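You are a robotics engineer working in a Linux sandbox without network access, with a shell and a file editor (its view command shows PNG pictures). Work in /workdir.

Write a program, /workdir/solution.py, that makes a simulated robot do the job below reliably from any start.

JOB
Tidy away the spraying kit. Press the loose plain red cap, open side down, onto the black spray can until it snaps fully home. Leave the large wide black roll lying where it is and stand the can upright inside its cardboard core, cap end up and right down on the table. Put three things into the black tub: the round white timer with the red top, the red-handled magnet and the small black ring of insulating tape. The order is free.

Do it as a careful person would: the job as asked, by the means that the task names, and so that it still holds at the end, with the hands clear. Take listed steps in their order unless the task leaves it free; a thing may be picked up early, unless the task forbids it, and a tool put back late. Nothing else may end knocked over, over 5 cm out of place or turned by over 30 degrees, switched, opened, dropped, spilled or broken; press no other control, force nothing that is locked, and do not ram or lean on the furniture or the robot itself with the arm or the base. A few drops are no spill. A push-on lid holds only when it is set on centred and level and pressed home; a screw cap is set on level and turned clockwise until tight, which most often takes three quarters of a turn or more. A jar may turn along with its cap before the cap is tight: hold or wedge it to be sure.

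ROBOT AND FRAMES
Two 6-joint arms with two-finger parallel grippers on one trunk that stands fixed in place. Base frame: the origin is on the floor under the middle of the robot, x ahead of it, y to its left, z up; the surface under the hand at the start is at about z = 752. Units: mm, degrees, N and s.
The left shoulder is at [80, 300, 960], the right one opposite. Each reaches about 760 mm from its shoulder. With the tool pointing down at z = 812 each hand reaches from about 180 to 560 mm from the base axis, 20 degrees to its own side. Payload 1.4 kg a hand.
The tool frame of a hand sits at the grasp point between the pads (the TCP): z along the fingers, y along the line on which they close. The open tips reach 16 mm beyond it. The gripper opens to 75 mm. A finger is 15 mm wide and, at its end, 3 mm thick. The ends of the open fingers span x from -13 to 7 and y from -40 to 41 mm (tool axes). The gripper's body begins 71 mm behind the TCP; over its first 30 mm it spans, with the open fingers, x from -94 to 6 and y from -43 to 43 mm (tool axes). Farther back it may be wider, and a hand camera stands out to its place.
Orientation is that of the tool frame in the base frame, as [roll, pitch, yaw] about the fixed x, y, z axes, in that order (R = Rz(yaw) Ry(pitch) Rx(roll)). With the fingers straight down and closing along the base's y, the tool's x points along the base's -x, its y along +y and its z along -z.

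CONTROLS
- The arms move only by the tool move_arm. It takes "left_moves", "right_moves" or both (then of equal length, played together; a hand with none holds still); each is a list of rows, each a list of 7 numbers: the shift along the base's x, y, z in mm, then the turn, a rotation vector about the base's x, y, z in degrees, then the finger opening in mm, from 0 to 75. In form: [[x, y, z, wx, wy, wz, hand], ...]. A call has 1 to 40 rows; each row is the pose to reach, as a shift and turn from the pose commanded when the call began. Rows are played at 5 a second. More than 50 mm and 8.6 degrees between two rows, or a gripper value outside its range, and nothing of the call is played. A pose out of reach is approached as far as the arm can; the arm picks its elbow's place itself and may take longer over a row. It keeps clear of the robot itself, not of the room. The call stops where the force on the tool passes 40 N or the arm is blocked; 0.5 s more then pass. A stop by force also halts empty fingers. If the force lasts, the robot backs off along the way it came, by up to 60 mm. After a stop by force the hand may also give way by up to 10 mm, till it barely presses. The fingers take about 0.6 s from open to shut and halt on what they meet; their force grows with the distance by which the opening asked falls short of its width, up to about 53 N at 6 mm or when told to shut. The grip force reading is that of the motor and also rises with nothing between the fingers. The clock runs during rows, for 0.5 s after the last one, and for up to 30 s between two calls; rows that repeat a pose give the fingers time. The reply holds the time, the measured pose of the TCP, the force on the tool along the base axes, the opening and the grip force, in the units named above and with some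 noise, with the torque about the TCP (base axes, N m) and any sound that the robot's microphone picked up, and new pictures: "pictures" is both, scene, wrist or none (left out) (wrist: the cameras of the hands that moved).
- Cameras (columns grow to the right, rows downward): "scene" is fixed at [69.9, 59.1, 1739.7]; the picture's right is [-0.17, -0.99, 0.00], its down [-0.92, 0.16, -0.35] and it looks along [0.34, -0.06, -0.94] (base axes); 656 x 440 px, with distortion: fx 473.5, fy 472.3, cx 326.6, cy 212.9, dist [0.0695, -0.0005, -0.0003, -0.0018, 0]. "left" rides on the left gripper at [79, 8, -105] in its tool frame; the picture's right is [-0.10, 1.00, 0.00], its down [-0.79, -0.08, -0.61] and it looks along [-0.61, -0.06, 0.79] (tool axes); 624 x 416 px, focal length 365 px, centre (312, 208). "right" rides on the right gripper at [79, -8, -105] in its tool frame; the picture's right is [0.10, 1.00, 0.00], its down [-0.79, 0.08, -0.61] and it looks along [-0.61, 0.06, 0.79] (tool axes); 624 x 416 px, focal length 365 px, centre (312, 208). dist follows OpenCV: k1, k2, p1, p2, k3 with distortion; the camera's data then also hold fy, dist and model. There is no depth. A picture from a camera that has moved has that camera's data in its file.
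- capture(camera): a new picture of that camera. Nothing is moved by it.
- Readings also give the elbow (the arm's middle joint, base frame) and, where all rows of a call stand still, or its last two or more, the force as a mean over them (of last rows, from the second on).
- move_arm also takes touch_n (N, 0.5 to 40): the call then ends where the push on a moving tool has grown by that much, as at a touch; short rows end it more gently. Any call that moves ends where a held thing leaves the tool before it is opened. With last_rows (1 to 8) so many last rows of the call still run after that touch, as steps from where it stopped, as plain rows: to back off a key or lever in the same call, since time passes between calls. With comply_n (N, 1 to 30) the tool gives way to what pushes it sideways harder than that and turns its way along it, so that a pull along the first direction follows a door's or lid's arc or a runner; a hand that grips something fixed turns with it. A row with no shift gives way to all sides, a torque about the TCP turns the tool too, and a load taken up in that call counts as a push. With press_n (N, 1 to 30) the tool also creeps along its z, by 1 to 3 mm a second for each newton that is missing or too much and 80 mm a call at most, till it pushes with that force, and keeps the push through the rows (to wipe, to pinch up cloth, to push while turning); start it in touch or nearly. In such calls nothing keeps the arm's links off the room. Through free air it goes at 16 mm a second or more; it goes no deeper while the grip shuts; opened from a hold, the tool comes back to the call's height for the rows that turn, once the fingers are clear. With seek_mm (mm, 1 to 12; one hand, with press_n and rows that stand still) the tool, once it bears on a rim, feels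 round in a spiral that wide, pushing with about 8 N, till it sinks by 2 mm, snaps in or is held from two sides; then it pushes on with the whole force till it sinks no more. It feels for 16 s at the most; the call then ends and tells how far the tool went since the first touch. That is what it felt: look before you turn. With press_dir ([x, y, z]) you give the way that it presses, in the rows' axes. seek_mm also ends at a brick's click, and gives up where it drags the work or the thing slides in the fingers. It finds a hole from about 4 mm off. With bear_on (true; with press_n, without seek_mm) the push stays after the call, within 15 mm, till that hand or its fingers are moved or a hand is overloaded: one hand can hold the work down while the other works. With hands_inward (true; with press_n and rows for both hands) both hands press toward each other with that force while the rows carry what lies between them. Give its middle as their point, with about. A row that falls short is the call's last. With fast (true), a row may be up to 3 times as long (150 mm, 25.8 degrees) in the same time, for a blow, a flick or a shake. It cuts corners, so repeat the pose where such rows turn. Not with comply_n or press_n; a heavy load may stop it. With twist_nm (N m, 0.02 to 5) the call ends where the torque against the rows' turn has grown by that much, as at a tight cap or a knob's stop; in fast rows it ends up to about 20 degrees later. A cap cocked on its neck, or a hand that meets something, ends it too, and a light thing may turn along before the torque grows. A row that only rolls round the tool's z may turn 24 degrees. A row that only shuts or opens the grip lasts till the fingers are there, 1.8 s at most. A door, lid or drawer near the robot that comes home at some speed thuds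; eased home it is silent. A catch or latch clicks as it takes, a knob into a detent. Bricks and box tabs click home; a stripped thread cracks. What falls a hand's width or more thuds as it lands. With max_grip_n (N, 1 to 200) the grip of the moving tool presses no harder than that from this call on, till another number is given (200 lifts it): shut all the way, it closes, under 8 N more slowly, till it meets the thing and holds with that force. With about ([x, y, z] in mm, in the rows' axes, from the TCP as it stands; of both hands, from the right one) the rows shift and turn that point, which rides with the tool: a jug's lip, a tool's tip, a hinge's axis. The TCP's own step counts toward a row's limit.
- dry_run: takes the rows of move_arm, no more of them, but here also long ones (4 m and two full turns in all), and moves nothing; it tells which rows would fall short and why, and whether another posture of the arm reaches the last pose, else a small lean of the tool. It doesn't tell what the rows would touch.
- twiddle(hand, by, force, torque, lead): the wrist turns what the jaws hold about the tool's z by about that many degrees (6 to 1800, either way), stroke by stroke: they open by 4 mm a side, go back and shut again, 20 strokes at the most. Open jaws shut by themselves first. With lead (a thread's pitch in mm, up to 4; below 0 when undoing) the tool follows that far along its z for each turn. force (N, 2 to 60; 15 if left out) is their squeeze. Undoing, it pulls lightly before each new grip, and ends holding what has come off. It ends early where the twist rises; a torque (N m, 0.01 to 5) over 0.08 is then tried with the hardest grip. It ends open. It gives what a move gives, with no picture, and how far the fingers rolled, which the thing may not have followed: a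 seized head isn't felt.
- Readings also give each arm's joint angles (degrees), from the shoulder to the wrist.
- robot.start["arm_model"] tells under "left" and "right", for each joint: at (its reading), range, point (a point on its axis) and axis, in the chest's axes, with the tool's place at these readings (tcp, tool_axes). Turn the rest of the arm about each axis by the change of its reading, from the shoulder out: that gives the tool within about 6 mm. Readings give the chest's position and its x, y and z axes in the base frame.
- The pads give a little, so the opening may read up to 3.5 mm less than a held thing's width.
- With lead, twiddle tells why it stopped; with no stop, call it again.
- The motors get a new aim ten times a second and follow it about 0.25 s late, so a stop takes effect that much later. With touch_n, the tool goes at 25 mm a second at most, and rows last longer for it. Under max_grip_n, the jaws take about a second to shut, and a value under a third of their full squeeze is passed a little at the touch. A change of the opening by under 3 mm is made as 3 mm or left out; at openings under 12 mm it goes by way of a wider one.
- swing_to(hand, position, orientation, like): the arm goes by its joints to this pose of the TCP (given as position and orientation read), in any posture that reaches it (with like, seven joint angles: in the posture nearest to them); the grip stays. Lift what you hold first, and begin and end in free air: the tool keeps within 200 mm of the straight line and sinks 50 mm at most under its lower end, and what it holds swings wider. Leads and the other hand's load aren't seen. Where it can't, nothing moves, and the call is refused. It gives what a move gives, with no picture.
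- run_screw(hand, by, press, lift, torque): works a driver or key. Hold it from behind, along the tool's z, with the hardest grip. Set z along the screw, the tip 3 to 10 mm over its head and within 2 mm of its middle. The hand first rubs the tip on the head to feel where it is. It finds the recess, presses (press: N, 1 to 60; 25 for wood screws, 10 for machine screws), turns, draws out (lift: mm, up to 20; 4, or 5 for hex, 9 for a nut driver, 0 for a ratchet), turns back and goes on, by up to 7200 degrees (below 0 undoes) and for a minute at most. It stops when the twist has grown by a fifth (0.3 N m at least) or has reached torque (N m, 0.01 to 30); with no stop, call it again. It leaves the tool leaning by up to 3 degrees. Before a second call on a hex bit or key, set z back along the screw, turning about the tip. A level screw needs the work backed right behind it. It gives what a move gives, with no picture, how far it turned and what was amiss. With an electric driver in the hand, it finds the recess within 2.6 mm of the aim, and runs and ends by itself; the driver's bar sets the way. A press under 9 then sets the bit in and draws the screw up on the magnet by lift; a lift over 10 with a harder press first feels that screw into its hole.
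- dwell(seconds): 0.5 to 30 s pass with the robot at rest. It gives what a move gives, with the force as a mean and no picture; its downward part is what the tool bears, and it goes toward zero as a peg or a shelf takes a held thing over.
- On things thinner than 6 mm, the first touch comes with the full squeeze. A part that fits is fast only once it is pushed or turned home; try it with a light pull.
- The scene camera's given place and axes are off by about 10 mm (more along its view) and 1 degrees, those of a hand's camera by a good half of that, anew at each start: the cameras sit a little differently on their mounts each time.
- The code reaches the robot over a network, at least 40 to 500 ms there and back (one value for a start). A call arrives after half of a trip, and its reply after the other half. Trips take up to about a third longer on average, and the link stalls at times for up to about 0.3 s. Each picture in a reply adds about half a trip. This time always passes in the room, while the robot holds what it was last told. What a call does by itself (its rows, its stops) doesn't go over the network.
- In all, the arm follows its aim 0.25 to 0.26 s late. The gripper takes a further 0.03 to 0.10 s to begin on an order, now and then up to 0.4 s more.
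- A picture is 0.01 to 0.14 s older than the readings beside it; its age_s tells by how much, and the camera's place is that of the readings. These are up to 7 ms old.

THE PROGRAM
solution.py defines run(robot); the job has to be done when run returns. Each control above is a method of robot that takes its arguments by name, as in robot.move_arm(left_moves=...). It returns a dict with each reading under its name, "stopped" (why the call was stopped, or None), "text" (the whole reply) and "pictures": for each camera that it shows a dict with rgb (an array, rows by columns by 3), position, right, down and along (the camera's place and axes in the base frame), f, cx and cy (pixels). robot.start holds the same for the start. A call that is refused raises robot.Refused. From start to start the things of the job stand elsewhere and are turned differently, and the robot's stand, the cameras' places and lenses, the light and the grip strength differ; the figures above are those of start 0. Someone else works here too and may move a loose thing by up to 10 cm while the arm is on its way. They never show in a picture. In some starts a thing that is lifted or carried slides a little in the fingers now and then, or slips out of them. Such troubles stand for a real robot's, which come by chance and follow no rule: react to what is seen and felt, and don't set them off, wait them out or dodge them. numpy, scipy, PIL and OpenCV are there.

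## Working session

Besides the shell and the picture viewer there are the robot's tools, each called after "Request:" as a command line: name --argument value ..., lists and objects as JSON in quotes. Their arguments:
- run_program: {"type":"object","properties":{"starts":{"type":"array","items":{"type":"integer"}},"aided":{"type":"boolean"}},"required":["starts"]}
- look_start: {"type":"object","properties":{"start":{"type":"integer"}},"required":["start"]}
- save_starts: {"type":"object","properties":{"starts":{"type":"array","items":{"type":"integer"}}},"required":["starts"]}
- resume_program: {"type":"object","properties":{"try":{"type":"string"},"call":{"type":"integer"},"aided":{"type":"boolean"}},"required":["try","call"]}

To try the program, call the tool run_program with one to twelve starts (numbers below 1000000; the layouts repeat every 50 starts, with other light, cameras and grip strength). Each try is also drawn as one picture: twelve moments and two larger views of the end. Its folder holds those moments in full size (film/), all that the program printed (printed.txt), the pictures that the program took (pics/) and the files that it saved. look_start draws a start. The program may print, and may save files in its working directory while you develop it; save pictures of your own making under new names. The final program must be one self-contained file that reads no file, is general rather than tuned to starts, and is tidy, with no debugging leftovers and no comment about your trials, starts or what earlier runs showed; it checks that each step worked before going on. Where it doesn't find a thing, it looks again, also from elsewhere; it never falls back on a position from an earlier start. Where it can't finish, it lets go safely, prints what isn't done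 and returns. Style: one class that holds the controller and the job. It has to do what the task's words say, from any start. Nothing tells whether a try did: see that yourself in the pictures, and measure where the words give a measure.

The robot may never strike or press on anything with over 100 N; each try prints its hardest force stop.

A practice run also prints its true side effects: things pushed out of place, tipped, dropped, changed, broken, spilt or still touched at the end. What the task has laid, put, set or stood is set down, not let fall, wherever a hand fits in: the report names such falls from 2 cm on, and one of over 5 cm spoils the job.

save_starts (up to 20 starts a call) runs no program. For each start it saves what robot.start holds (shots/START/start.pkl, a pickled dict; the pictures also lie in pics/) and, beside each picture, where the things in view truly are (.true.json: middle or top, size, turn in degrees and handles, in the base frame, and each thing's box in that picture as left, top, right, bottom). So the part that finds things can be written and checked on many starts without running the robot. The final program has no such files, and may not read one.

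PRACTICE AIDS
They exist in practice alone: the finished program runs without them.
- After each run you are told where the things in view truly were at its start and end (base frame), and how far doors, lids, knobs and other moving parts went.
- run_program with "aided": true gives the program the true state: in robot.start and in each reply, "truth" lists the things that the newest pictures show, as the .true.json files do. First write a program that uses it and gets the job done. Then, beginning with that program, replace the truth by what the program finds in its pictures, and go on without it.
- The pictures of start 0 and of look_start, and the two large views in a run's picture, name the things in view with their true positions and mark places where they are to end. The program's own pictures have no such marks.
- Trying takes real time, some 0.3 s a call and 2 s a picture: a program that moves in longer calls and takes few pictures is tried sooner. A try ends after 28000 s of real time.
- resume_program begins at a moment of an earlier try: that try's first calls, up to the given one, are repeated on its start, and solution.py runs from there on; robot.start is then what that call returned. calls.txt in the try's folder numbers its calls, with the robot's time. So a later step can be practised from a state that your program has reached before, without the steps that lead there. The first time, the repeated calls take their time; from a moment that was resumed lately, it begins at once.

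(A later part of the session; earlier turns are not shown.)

```bash
cd /workdir && cat build.sh && wc -l src/*.py && cat src/p1.py
```

```text
#!/bin/bash
# build.sh [extra files]: concatenates the parts into solution.py
cd /workdir; cat src/p1.py src/p2.py src/p3.py "$@" > solution.py; python -c "import solution"
   63 src/dbg.py
  554 src/p1.py
  412 src/p2.py
  345 src/p3.py
 1374 total
"""Tidy away the spraying kit.

The things are found by fitting their outlines to the pictures. The same fits tell how far the
cameras and hands are from where the robot reads them. Each move is planned against a model of the
hands and the things, and is checked in a new picture afterwards.

Units are mm, degrees and N. A pose is a 4 x 4 matrix, and a thing's origin is the middle of its foot.
"""

import itertools
import math
from types import SimpleNamespace as Record

import cv2
import numpy as np

TABLE = 750.0
SIDE = {"left": 1, "right": -1}


# ---------------------------------------------------------------------------------------- poses

def pose(position=(0, 0, 0), turn=(0, 0, 0)):
    """The pose with this position and rotation vector."""
    result = np.eye(4)
    result[:3, :3] = cv2.Rodrigues(np.radians(np.asarray(turn, float)))[0]
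    result[:3, 3] = position
    return result


def nudge(six):
    return pose(six[:3], six[3:])


def parts(frame):
    """Position and rotation vector of a pose: the reverse of nudge."""
    return np.concatenate([frame[:3, 3], np.degrees(cv2.Rodrigues(frame[:3, :3])[0][:, 0])])


def inverse(frame):
    result = np.eye(4)
    result[:3, :3] = frame[:3, :3].T
    result[:3, 3] = -frame[:3, 3] @ frame[:3, :3]
    return result


def carry(frame, points):
    return points @ frame[:3, :3].T + frame[:3, 3]


def shifted(frame, shift):
    result = frame.copy()
    result[:3, 3] += shift
    return result


def raised(frame, height):
    return shifted(frame, (0, 0, height))


def yawed(position, yaw):
    return pose(position, (0, 0, yaw))


def yaw_of(frame):
    """The heading of a pose, read from its y axis."""
    return math.degrees(math.atan2(-frame[0, 1], frame[1, 1]))


def leaning(position, heading, tilt):
    """A tool pose whose fingers close level and lean from straight down toward the heading."""
    return yawed(position, heading) @ pose(turn=(0, 180 - tilt, 0))


def apart(one, other):
    return float(np.linalg.norm(one[:3, 3] - other[:3, 3]))


def adjoint(frame):
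    """Turns a nudge in the axes of frame into the same nudge in its parent's axes."""
    rotation = frame[:3, :3]
    lever = np.cross(frame[:3, 3], rotation.T).T * math.pi / 180
    return np.block([[rotation, lever], [np.zeros((3, 3)), rotation]])


def tidy_pose(position, axes):
    """The pose nearest to three rounded axes."""
    left, _, right = np.linalg.svd(np.array(axes, float).T)
    result = pose(position)
    result[:3, :3] = left @ right
    return result


# ----------------------------------------------------------------------------------------- arms

LINKS = np.array([(60, 0, 960), (20, 0, 0), (0, 0, 264), (-60, 0, 245), (0, 0, 74), (0, 0, 0)], float)
REST = np.array([0, 0, 0, 0, 90, 0])
TOOL = np.array([43.9, 0, 166.4])
JOINT_LOW = np.array([-148, -88, 14, -88, 2, -118])
JOINT_HIGH = np.array([173, 118, 175, 88, 178, 118])
JOINT_STICK = np.array([0.25, 0.5, 0.6, 0.4, 0.25, 0.3])

# What lies between an arm's readings and the truth: joint offsets, sag of joints 2 to 5 for each
# 100 mm of overhang, a nudge of the arm's foot and a shift of the tool.
ARM_MEAN = np.array([0, 0, 0, 0, 0, 0, 0.05, 0, 0.3, 0.3, 0, 0, 0, 0, -0.8, 0, 0, 0, 0])
ARM_SPREAD = np.array([0.8, 0.6, 0.6, 3, 3, 3, 0.15, 0.15, 0.3, 0.3, 10, 10, 10, 0.3, 0.4, 0.1, 1.5, 1.5, 1.5])


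def joint_axes(hand):
    side = SIDE[hand]
    return np.array([(0, 0, -side), (0, 1, 0), (0, 1, 0), (0, 1, 0), (-side, 0, 0), (0, 0, -side)], float)


def arm_foot(hand):
    return np.array([60, 300.0 * SIDE[hand], 960])


def bearing(hand, point):
    """The heading from an arm's foot to a point."""
    x, y = point[:2] - arm_foot(hand)[:2]
    return math.degrees(math.atan2(y, x))


def joint_frames(hand, joints):
    """The frames of the six joints and, last, that of the tool."""
    frames = [pose((0, 300 * SIDE[hand], 0))]
    for link, axis, angle in zip(LINKS, joint_axes(hand), joints - REST):
        frames.append(frames[-1] @ pose(link, axis * angle))
    return frames[1:] + [frames[-1] @ pose(TOOL)]


def solve_joints(hand, tool):
    """The joint angles for a tool pose, elbow up. Out of reach, the elbow gets a value below its range."""
    side = SIDE[hand]
    x, y, z = tool[:3, 3] - tool[:3, :3] @ TOOL - arm_foot(hand)
    swing = math.atan2(y, x)
    cos, sin = math.cos(swing), math.sin(swing)
    ahead, across, up = np.array([(cos, sin, 0), (-sin, cos, 0), (0, 0, 1)]) @ tool[:3, :3]
    pitch = math.atan2(ahead[2], up[2]) % math.tau
    sway, roll = math.asin(max(-1, min(1, -across[2]))), math.atan2(across[0], across[1])
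    out, height = math.hypot(x, y) - 20 - 74 * math.sin(pitch), z - 74 * math.cos(pitch)
    upper, fore = 264, math.hypot(60, 245)
    cosine = (out ** 2 + height ** 2 - upper ** 2 - fore ** 2) / (2 * upper * fore)
    bend = math.acos(max(-1, cosine)) if cosine <= 1 else 1 - cosine
    shoulder = math.atan2(out, height) - math.atan2(fore * math.sin(bend), upper + fore * math.cos(bend))
    elbow = bend + math.atan2(60, 245)
    return np.degrees([-side * swing, shoulder, elbow, pitch - shoulder - elbow,
                       math.pi / 2 - side * sway, -side * roll])


def joint_room(joints):
    """How far the joints are from the ends of their ranges."""
    return float(min((joints - JOINT_LOW).min(), (JOINT_HIGH - joints).min()))


def joint_errors(hand, joints, errors):
    """Offset and sag of each joint in this posture."""
    _, shoulder, elbow, wrist, sway, _ = np.radians(joints)
    pitch = shoulder + elbow + wrist
    hand_out = (74 + 70 * math.sin(sway)) * math.sin(pitch)
    fore_out = hand_out + 245 * math.sin(shoulder + elbow) - 60 * math.cos(shoulder + elbow)
    overhang = [fore_out + 264 * math.sin(shoulder), fore_out, hand_out, -70 * math.cos(sway) * math.cos(pitch)]
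    return errors[:6] + np.concatenate([[0], errors[6:10] * overhang, [0]]) / 100


def foot_error(hand, errors):
    return pose(arm_foot(hand)) @ nudge(errors[10:16]) @ pose(-arm_foot(hand))


def true_tool(hand, joints, errors):
    """Where the tool is when the joints read these angles."""
    tool = joint_frames(hand, joints + joint_errors(hand, joints, errors))[-1]
    return foot_error(hand, errors) @ tool @ pose(errors[16:])


def read_joints(hand, tool, errors):
    """What the joints read when the tool is at this pose."""
    joints = solve_joints(hand, inverse(foot_error(hand, errors)) @ tool @ pose(-errors[16:]))
    return joints - joint_errors(hand, joints - errors[:6], errors)


# --------------------------------------------------------------------------------------- shapes

# An edge is known by what lies on its inner side. A faint one helps a fit, but need not show.
RED, DARK, LIGHT, WHITE, ANY, FAINT, NONE = range(7)


def make_shape(profile, core=(0, 0), gap=3.0):
    """A profile of (radius, height, outline up to the next point, ring edge) swept round a rectangle."""
    table = np.array(profile, float)
    corners = table[:, :2]
    radius, height = corners.max(0)
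    solid = np.zeros((680, 240), np.uint8)
    closed = corners if corners[-1, 1] == 0 else np.vstack([corners, (0, 0)])
    cv2.fillPoly(solid, [np.round((closed + (0, 60)) * 2).astype(np.int32)], 1)
    shadow = np.maximum.accumulate(solid[::-1])[::-1]

    def distances(mask):
        outside, inside = (cv2.distanceTransform(m, cv2.DIST_L2, cv2.DIST_MASK_PRECISE) for m in (1 - mask, mask))
        return (outside - inside) / 2

    count = 4 * max(4, round(math.pi * radius / 2 / gap))
    angles = (np.arange(count) + 0.5) * math.tau / count
    normals = np.column_stack([np.cos(angles), np.sin(angles)])
    centres = np.sign(normals) * core
    for axis, sign in itertools.product((0, 1), (-1, 1)):
        normal, along = np.eye(2)[axis] * sign, np.eye(2)[1 - axis]
        steps = np.linspace(-1, 1, int(2 * core[1 - axis] / gap))[:, None]
        centres = np.vstack([centres, (normal + steps * along) * core])
        normals = np.vstack([normals, normal + 0 * steps])
    shape = Record(corners=corners, outlines=table[:, 2].astype(int), rings=table[:, 3].astype(int),
                   core=np.array(core, float), gap=gap, radius=radius, height=height, arc=count,
                   centres=centres, normals=normals, solid=distances(solid), shadow=distances(shadow),
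                   reach=radius + math.hypot(*core))
    levels = np.linspace(0, height, int(height / 16) + 2)
    widths = [(solid[int(2 * level) + 120 - (level > 0)].nonzero()[0].max()) / 2 for level in levels]
    shape.skin = np.vstack([ring_points(shape, width, level)[::3] for width, level in zip(widths, levels)])
    return shape


def ring_points(shape, radius, height):
    return np.column_stack([shape.centres + shape.normals * radius, np.full(len(shape.normals), height)])


def distance(shape, field, points):
    """Signed distance from points, in the shape's axes, to its solid or to its shadow from above."""
    x = np.maximum(np.abs(points[..., 0]) - shape.core[0], 0)
    y = np.maximum(np.abs(points[..., 1]) - shape.core[1], 0)
    column = np.minimum(2 * np.sqrt(x * x + y * y), field.shape[1] - 1)
    row = np.clip(2 * points[..., 2] + 120, 0, field.shape[0] - 1)
    return field[row.astype(int), column.astype(int)]


def hides(shape, points, eye):
    """Which points the shape hides from the eye."""
    rays = eye - points
    lengths = np.linalg.norm(rays, axis=1, keepdims=True)
    rays = rays / lengths
    span = math.hypot(shape.height / 2, shape.reach)
    nearest = (((0, 0, shape.height / 2) - points) * rays).sum(1, keepdims=True)
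    first, last = np.maximum(nearest - span, 0.8), np.minimum(nearest + span, lengths)
    steps = first + np.maximum(last - first, 0) * np.linspace(0, 1, 70) ** 1.5
    return (distance(shape, shape.solid, points[:, None] + rays[:, None] * steps[..., None]) < -1.1).any(1)


def make_edges(groups):
    """Joins groups of (points, tangents, inward directions, kind)."""
    groups = [(p, np.broadcast_to(t, p.shape), np.broadcast_to(i, p.shape), np.full(len(p), k))
              for p, t, i, k in groups if k != NONE]
    return Record(**dict(zip(("points", "tangents", "inward", "kinds"), map(np.concatenate, zip(*groups)))))


def some_edges(edges, chosen):
    return Record(**{key: values[chosen] for key, values in vars(edges).items()})


def shape_edges(shape, eye):
    """The outline and the ring edges that a shape shows to an eye."""
    spans = np.diff(shape.corners, axis=0)
    lengths = np.linalg.norm(spans, axis=1)
    slopes = spans / lengths[:, None]
    eye_out = ((eye[:2] - shape.centres) * shape.normals).sum(1)
    facing = [rise * (eye_out - r) - run * (eye[2] - z) for (r, z), (run, rise) in zip(shape.corners, slopes)]
    nowhere = np.zeros(len(eye_out), bool)
    fronts = [nowhere] + [f > 0 for f in facing] + [nowhere]
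    normals = np.column_stack([shape.normals, 0 * eye_out])
    tangents, up = np.cross((0, 0, 1), normals), np.array([0, 0, 1])
    groups = []
    for i, (r, z) in enumerate(shape.corners):
        if r == 0:
            continue
        thinned = np.arange(len(normals)) % (1 if shape.core.any() else max(1, int(0.7 * shape.radius / r))) == 0
        before, after, onward = fronts[i], fronts[i + 1], slopes[i % len(slopes)]
        for chosen, kind, (run, rise) in ((before & ~after, shape.outlines[i - 1], -slopes[i - 1]),
                                          (after & ~before, shape.outlines[i], onward),
                                          (before & after, shape.rings[i], onward)):
            chosen = chosen & thinned
            groups.append((ring_points(shape, r, z)[chosen], tangents[chosen], normals[chosen] * run + up * rise, kind))
    for i, (run, rise) in enumerate(slopes):
        count = int(lengths[i] / shape.gap + 0.5)
        here, beside = facing[i][:shape.arc], np.roll(facing[i][:shape.arc], -1)
        for j in np.nonzero((here * beside < 0) & (rise > 0.05))[0]:
< truncated lines 319-329 >
...  return some_edges(edges, shown)


CAP_SEAT = 141.0
TUB_FLOOR = 3.0
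CAP_PROFILE = [(32.1, 0, RED, RED), (31.7, 46.8, RED, NONE), (30.6, 49.5, RED, NONE), (28.2, 51, RED, NONE),
               (0, 51, RED, NONE)]
SHAPES = {
    "cap": make_shape(CAP_PROFILE),
    "can": make_shape([(31.8, 0, ANY, NONE), (32.2, 10, NONE, NONE), (32.2, 128, ANY, NONE), (32.2, 140.5, ANY, NONE), (31.3, 145.5, ANY, ANY),
                       (24.9, 158.1, ANY, NONE), (15.7, 164.4, NONE, NONE), (15.5, 167, NONE, NONE),
                       (7.4, 167, WHITE, WHITE), (7, 179, WHITE, NONE), (0, 179, WHITE, NONE)]),
    "capped can": make_shape([(31.8, 0, FAINT, NONE)] + [(r, CAP_SEAT + z, *kinds) for r, z, *kinds in CAP_PROFILE]),
    "roll": make_shape([(57.05, 0, DARK, NONE), (57.05, 48, DARK, NONE), (41.2, 48, NONE, LIGHT),
                        (38.1, 48, NONE, NONE), (38.1, 0, NONE, NONE)]),
    "tape": make_shape([(30.65, 0, DARK, NONE), (30.65, 19, DARK, NONE), (20.6, 19, NONE, LIGHT),
                        (18.5, 19, NONE, NONE), (18.5, 0, NONE, NONE)]),
    "timer": make_shape([(31, 0, NONE, NONE), (31, 34, NONE, NONE), (30.5, 50.1, RED, RED), (27.8, 56.9, RED, NONE),
                         (19.9, 60.9, RED, NONE), (0, 62, RED, NONE)]),
    "magnet": make_shape([(20.6, 0, FAINT, NONE), (20.9, 9.5, FAINT, NONE), (6.7, 12.5, RED, RED), (6.5, 22.4, RED, NONE),
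                          (11.4, 37, RED, NONE), (12.4, 62, RED, NONE), (8, 71, RED, NONE), (0, 71, RED, NONE)], gap=2),
    "tub": make_shape([(8.8, 0, DARK, NONE), (20.7, 79.3, DARK, NONE), (22.1, 80.1, DARK, NONE), (21.7, 85, DARK, NONE),
                       (17.5, 85, NONE, NONE), (6, TUB_FLOOR, NONE, NONE), (0, TUB_FLOOR, NONE, NONE)],
                      core=(67, 39.5), gap=5),
}


# ---------------------------------------------------------------------------------------- hands

def box(xs, ys, zs):
    return list(itertools.product(xs, ys, zs))


def hand_pieces(hand, opening):
    """Convex pieces of the fingers and the gripper's body, in the tool's axes."""
    pieces = []
    for side in (-1, 1):
        finger = [[(6, 37.5, 16), (6, 40.5, 16), (-7, 37.5, 17), (6, 44.5, -9), (6, 37.5, -9), (-29, 38.3, -9)],
                  [(6, 44.5, -9), (6, 61, -49), (-29, 38.3, -9), (6, 38, -9)] + box((6, -82), (41, 61), (-68,))]
        if side < 0:
            finger += [box((6, -60), (0, 61), (-62.4, -70)), box((6, -60), (0, 32), (-62.4, -78))]
        pieces += [(np.array(piece) + (0, (opening - 75) / 2, 0)) * (1, side, 1) for piece in finger]
    pieces.append(np.array(box((-1, -90), (-43, 43), (-69, -90))))
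    return [piece * (1, -SIDE[hand], 1) for piece in pieces]


def finger_edges(hand):
    """The edges that the open fingers show to their own camera."""
    lines = [((-1, 1), (6, 40.95, 12), (6, 44.3, -7), (0, -1, 0)),
             ((-1, 1), (6, 46.75, -15), (6, 58.85, -44), (0, -1, 0)),
             ((-1, 1), (-8.4, 37.2, 13), (-45.9, 39.4, -28), (0, 1, 0)),
             ((-1, 1), (6, 38.2, 16), (6, 38.7, 16), (0, 0, -1)),
             ((-1,), (6, 60.8, -55), (6, 60.8, -65), (0, -1, 0)),
             ((1,), (2.5, 60.8, -61.8), (-24, 60.8, -61.8), (0, -1, 0)),
             ((-1,), (6, 25, -62.45), (6, 8, -62.45), (0, 0, -1)),
             ((1,), (-1.45, 2, -69), (-1.45, 16, -69), (0, 0, -1))]
    groups = []
    for sides, first, last, inward in lines:
        for side in sides:
            mirror = np.array([1, -side * SIDE[hand], 1])
            points = np.linspace(first, last, max(2, int(math.dist(first, last) / 2.5))) * mirror
            groups.append((points, (points[-1] - points[0]) / math.dist(first, last), inward * mirror, DARK))
    return make_edges(groups)


def camera_mount(hand):
    """The hand camera's pose in the tool's axes, as drawn."""
    side = SIDE[hand]
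    axes = [(-0.098 * side, 0.995, 0), (-0.787, -0.077 * side, -0.612), (-0.609, -0.06 * side, 0.791)]
    return tidy_pose((79, 8 * side, -105), axes)


def hand_balls(hand, opening, mount):
    """Balls (x, y, z, radius) that cover the hand, its camera and its wrist, in the tool's axes."""
    balls = []
    for z in (15, 11, 6, 0, -7, -15, -24, -34, -44, -54, -62):
        far = np.interp(z, (-54, -43, -28, 13, 16), (-91, -62, -46, -8.4, -5))
        outer = np.interp(z, (-49, -9, 16), (61, 44.5, 40.5))
        for x in np.linspace(6, far, 2 + int((6 - far) / 9)):
            thick = outer if z < -50 else np.interp(x, (far, 6), (max(40.5, outer - 10), outer))
            for y in [thick] + [37.5] * (z > -20 or x in (6, far)):
                balls += [(x, side * (y + (opening - 75) / 2), z, 0) for side in (-1, 1)]
    balls += [(*point, 9) for point in box(np.linspace(-3, -85, 7), np.linspace(-34, 34, 6), (-72,))]
    balls += [(-44, 0, z, 30) for z in range(-100, -200, -15)] + [(-44, 0, -240, 50), (-105, 0, -170, 45)]
    eye = carry(mount, np.array([0, 0, -12.0]))
    balls += [(*point, 6) for point in np.linspace((-15, 0, eye[2] - 5), eye - (0, 0, 5), 14)] + [(*eye, 18)]
    return np.array(balls)


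# ------------------------------------------------------------------------------------- pictures

def make_picture(shot, shrink=1):
    """A camera's reply, made ready for fitting."""
    rgb = cv2.resize(np.asarray(shot["rgb"], np.float32), None, fx=1 / shrink, fy=1 / shrink, interpolation=cv2.INTER_AREA)
    white = np.percentile(rgb.mean(2), 90)
    rgb = rgb / white
    grey, redness = rgb.mean(2), rgb[..., 0] - rgb[..., 1:].max(2)
    red = (redness > 0.07) & (redness > 0.22 * rgb[..., 0])
    dark = (grey < 0.5) & (np.ptp(rgb, axis=2) < 0.06 + 0.25 * grey)
    return Record(placed=tidy_pose(shot["position"], [shot["right"], shot["down"], shot["along"]]),
                  focal=np.array([shot["f"], shot.get("fy", shot["f"])]) / shrink, bend=shot.get("dist"),
                  centre=np.array([shot["cx"], shot["cy"]]) / shrink - 0.5, rgb=rgb, free=np.ones(grey.shape, bool),
                  layers=[(redness, red), (-grey, dark), (grey, None), (grey, grey > 0.65)] + [(grey, None)] * 2, slopes={})


def project(picture, points):
    """Pixels of points that are given in the camera's axes."""
    depth = np.maximum(points[..., 2], 1)
    x, y = np.clip(points[..., 0] / depth, -5, 5), np.clip(points[..., 1] / depth, -5, 5)
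    if picture.bend is not None:
        k1, k2, p1, p2, k3 = picture.bend
        r2 = np.minimum(x * x + y * y, 2)
        scale = 1 + r2 * (k1 + r2 * (k2 + r2 * k3))
        x, y = (x * scale + 2 * p1 * x * y + p2 * (r2 + 2 * x * x), y * scale + p1 * (r2 + 2 * y * y) + 2 * p2 * x * y)
    return np.stack([x, y], -1) * picture.focal + picture.centre


def look_up(image, pixels):
    """An image's values at pixels; zero outside."""
    grid = pixels.reshape(-1, pixels.shape[-2], 2).astype(np.float32)
    return cv2.remap(image, grid, None, cv2.INTER_LINEAR).reshape(pixels.shape[:-1] + image.shape[2:])


def in_view(picture, pixels):
    return look_up(picture.free.astype(np.float32), pixels) > 0.99


def cover(picture, points, grow):
    """The mask of the convex hull of points that are given in the camera's axes."""
    mask = np.zeros(picture.free.shape, np.uint8)
    hull = cv2.convexHull(np.round(project(picture, points)).astype(np.int32))
    cv2.fillConvexPoly(mask, hull, 1)
    cv2.polylines(mask, [hull], True, 1, max(1, int(2 * grow)))
    return mask > 0


def edge_pixels(picture, edges, placed):
    """Pixels and outward normals of the edges of a thing that is placed so before the camera."""
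    pixels, along, inner = (project(picture, carry(placed, edges.points + 0.1 * step))
                            for step in (0, edges.tangents, edges.inward))
    normals = (along - pixels)[:, ::-1] * (-1, 1)
    normals /= np.maximum(np.linalg.norm(normals, axis=1, keepdims=True), 1e-9)
    return pixels, normals * np.where(((inner - pixels) * normals).sum(1) > 0, -1, 1)[:, None]


def contrast(picture, pixels, normals, kinds, blur):
    """The slope of each edge's own colour across it and along it, at pixels of shape (..., edges, 2)."""
    height = picture.free.shape[0]
    if blur not in picture.slopes:
        stack = []
        for layer, coloured in picture.layers:
            smooth = cv2.GaussianBlur(layer, (0, 0), blur)
            weight = picture.free.astype(np.float32)
            if coloured is not None:
                weight *= cv2.dilate(coloured.astype(np.uint8), np.ones((5 + 2 * int(blur),) * 2))
            weight[[0, -1]] = 0
            stack.append(np.dstack([cv2.Sobel(smooth, -1, *order, scale=-1 / 8) * weight for order in ((1, 0), (0, 1))]))
        picture.slopes[blur] = np.vstack(stack)
    rows = np.clip(pixels[..., 1], 0, height - 1) + kinds * height
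    slope = look_up(picture.slopes[blur], np.stack([pixels[..., 0], rows], -1))
    across = slope[..., 0] * normals[:, 0] + slope[..., 1] * normals[:, 1]
    along = np.abs(slope[..., 0] * normals[:, 1] - slope[..., 1] * normals[:, 0])
    return np.where(kinds >= ANY, np.abs(across), across), along


def evidence(picture, pixels, normals, kinds, blur, lenience=2.0):
    """From 0 to 1: how well the picture bears out these edges. With little lenience, every kind has to show."""
    across, along = contrast(picture, pixels, normals, kinds, blur)
    strength = np.maximum(across - 1.5 * along, 0) * math.hypot(blur, 1) * np.where(kinds == ANY, 0.6, 1)
    members = (kinds[:, None] == np.unique(kinds)).astype(np.float32)
    counts = members.sum(0)
    means = strength / (strength + 0.02) @ members / counts
    weights = np.minimum(counts, 12) * np.where(np.unique(kinds) == FAINT, 0.15, 1)
    return np.exp(np.log(means + lenience) @ weights / weights.sum()) - lenience


def edge_offsets(picture, pixels, normals, kinds, reach):
    """How far out the nearest fitting step in colour lies from each pixel, and a weight for it."""
    steps = np.arange(-reach - 1, reach + 2)
    across, along = contrast(picture, pixels + normals * steps[:, None, None], normals, kinds, 0.7)
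    middle = across[1:-1]
    peaks = (middle >= across[:-2]) & (middle >= across[2:]) & (middle > along[1:-1])
    best = (np.sqrt(np.abs(middle)) * peaks * np.exp(-0.6 * (steps[1:-1, None] / reach) ** 2)).argmax(0)
    each = np.arange(len(pixels))
    before, peak, after = (across[best + i, each] for i in range(3))
    fine = np.clip(0.5 * (before - after) / np.minimum(before - 2 * peak + after, -1e-9), -0.5, 0.5)
    return steps[best + 1] + fine, np.clip((peak - 0.008) / 0.03, 0, 1) * peaks[best, each]


def pixel_motion(picture, points, placed):
    """How the pixels of points move with a nudge of the thing."""
    pixels = project(picture, carry(placed, points))
    return np.stack([(project(picture, carry(placed @ nudge(step), points)) - pixels) * 100
                     for step in np.eye(6) / 100], -1)


def rough_search(picture, edges, placed, covariance):
    """The nudge that brings the edges onto the picture's, sought along the two least certain ways."""
    pixels, normals = edge_pixels(picture, edges, placed)
    motion, root = pixel_motion(picture, edges.points, placed), np.linalg.cholesky(covariance)
    _, sizes, ways = np.linalg.svd((motion.mean(0) @ root))
    step = 1.5 if sizes[0] < 8 else 3
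    ranges = [np.arange(-count, count + 1) * step / size for size in sizes for count in [int(3.3 * size / step)]]
    grid = np.stack(np.meshgrid(*ranges), -1).reshape(-1, 2)
    nudges = grid @ ways[:2] @ root.T
    moved = pixels + (nudges @ motion.reshape(-1, 6).T).reshape(len(nudges), -1, 2)
    scores = evidence(picture, moved, normals, edges.kinds, 1.2 if step < 2 else 2.4)
    return nudges[(scores - 0.008 * (grid ** 2).sum(1)).argmax()]


def fit_outline(picture, edges_at, expected, covariance):
    """Fits a thing's pose before the camera, from the expected one. None where too little of it is in view."""
    edges = edges_at(expected)
    if len(edges.points) < 12:
        return None
    change, prior = rough_search(picture, edges, expected, covariance), np.linalg.inv(covariance)
    for reach in (7, 5, 3, 2, 2):
        placed = expected @ nudge(change)
        edges = edges_at(placed) if reach > 2 else edges
        if len(edges.points) < 12:
            return None
        pixels, normals = edge_pixels(picture, edges, placed)
        offsets, weights = edge_offsets(picture, pixels, normals, edges.kinds, reach)
        motion = (pixel_motion(picture, edges.points, placed) * normals[..., None]).sum(1)
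        step = np.zeros(6)
        for _ in range(3):
            robust = weights / (1 + ((motion @ step - offsets) / (0.3 * reach)) ** 2) / (0.35 * reach) ** 2
            step = np.linalg.solve(motion.T @ (motion * robust[:, None]) + prior,
                                   motion.T @ (robust * offsets) - prior @ change)
        change = change + step
    # What all edges of one picture have in common is no better known for there being many of them.
    scale = picture.focal[0] / np.linalg.norm(placed[:3, 3])
    common = np.column_stack([motion * (0.4, 0.4, 0.4, 0.7, 0.7, 0.4), 0.8 * normals,
                              np.full(len(offsets), math.hypot(0.3, 0.3 * scale))])
    trust = robust * min(1, 40 / len(offsets)) / (1 + (0.4 * scale) ** 2)
    system = np.column_stack([common, motion, motion @ step - offsets]) * np.sqrt(trust)[:, None]
    reduced = np.linalg.qr(np.vstack([system, np.eye(9, 16)]), mode="r")[9:15, 9:]
    placed = expected @ nudge(change)
    outline = *edge_pixels(picture, edges, placed), edges.kinds
    return Record(placed=placed, rows=reduced[:, :6], misfit=reduced[:, 6], edges=len(offsets),
                  swell=float(robust @ (offsets - motion @ step) / (robust.sum() + 1e-6)),
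                  score=float(evidence(picture, *outline, 1.2)), strict=float(evidence(picture, *outline, 1.2, 0.1)))


def sweep(picture, camera, shape, rests, places):
    """For each place on the table, how well the picture shows the shape there, and in which rest pose."""
    to_camera = inverse(camera)
    scores = np.zeros((len(rests), len(places)))
    tile = 0.15 * np.linalg.norm(places.mean(0) - camera[:3, 3])
    _, tiles = np.unique(np.floor(places[:, :2] / tile), axis=0, return_inverse=True)
    for number in range(tiles.max() + 1):
        chosen = np.nonzero(tiles.ravel() == number)[0]
        middle = places[chosen].mean(0)
        for i, rest in enumerate(rests):
            placed = to_camera @ shifted(rest, middle)
            edges = shape_edges(shape, inverse(placed)[:3, 3])
            strides = 1 + np.bincount(edges.kinds)[edges.kinds] // 36
            edges = some_edges(edges, np.arange(len(strides)) % strides == 0)
            points = carry(placed, edges.points) + ((places[chosen] - middle) @ camera[:3, :3])[:, None]
            normals = edge_pixels(picture, edges, placed)[1]
            scores[i, chosen] = evidence(picture, project(picture, points), normals, edges.kinds, 1.2, 0.1)
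    return scores.max(0), scores.argmax(0)
```

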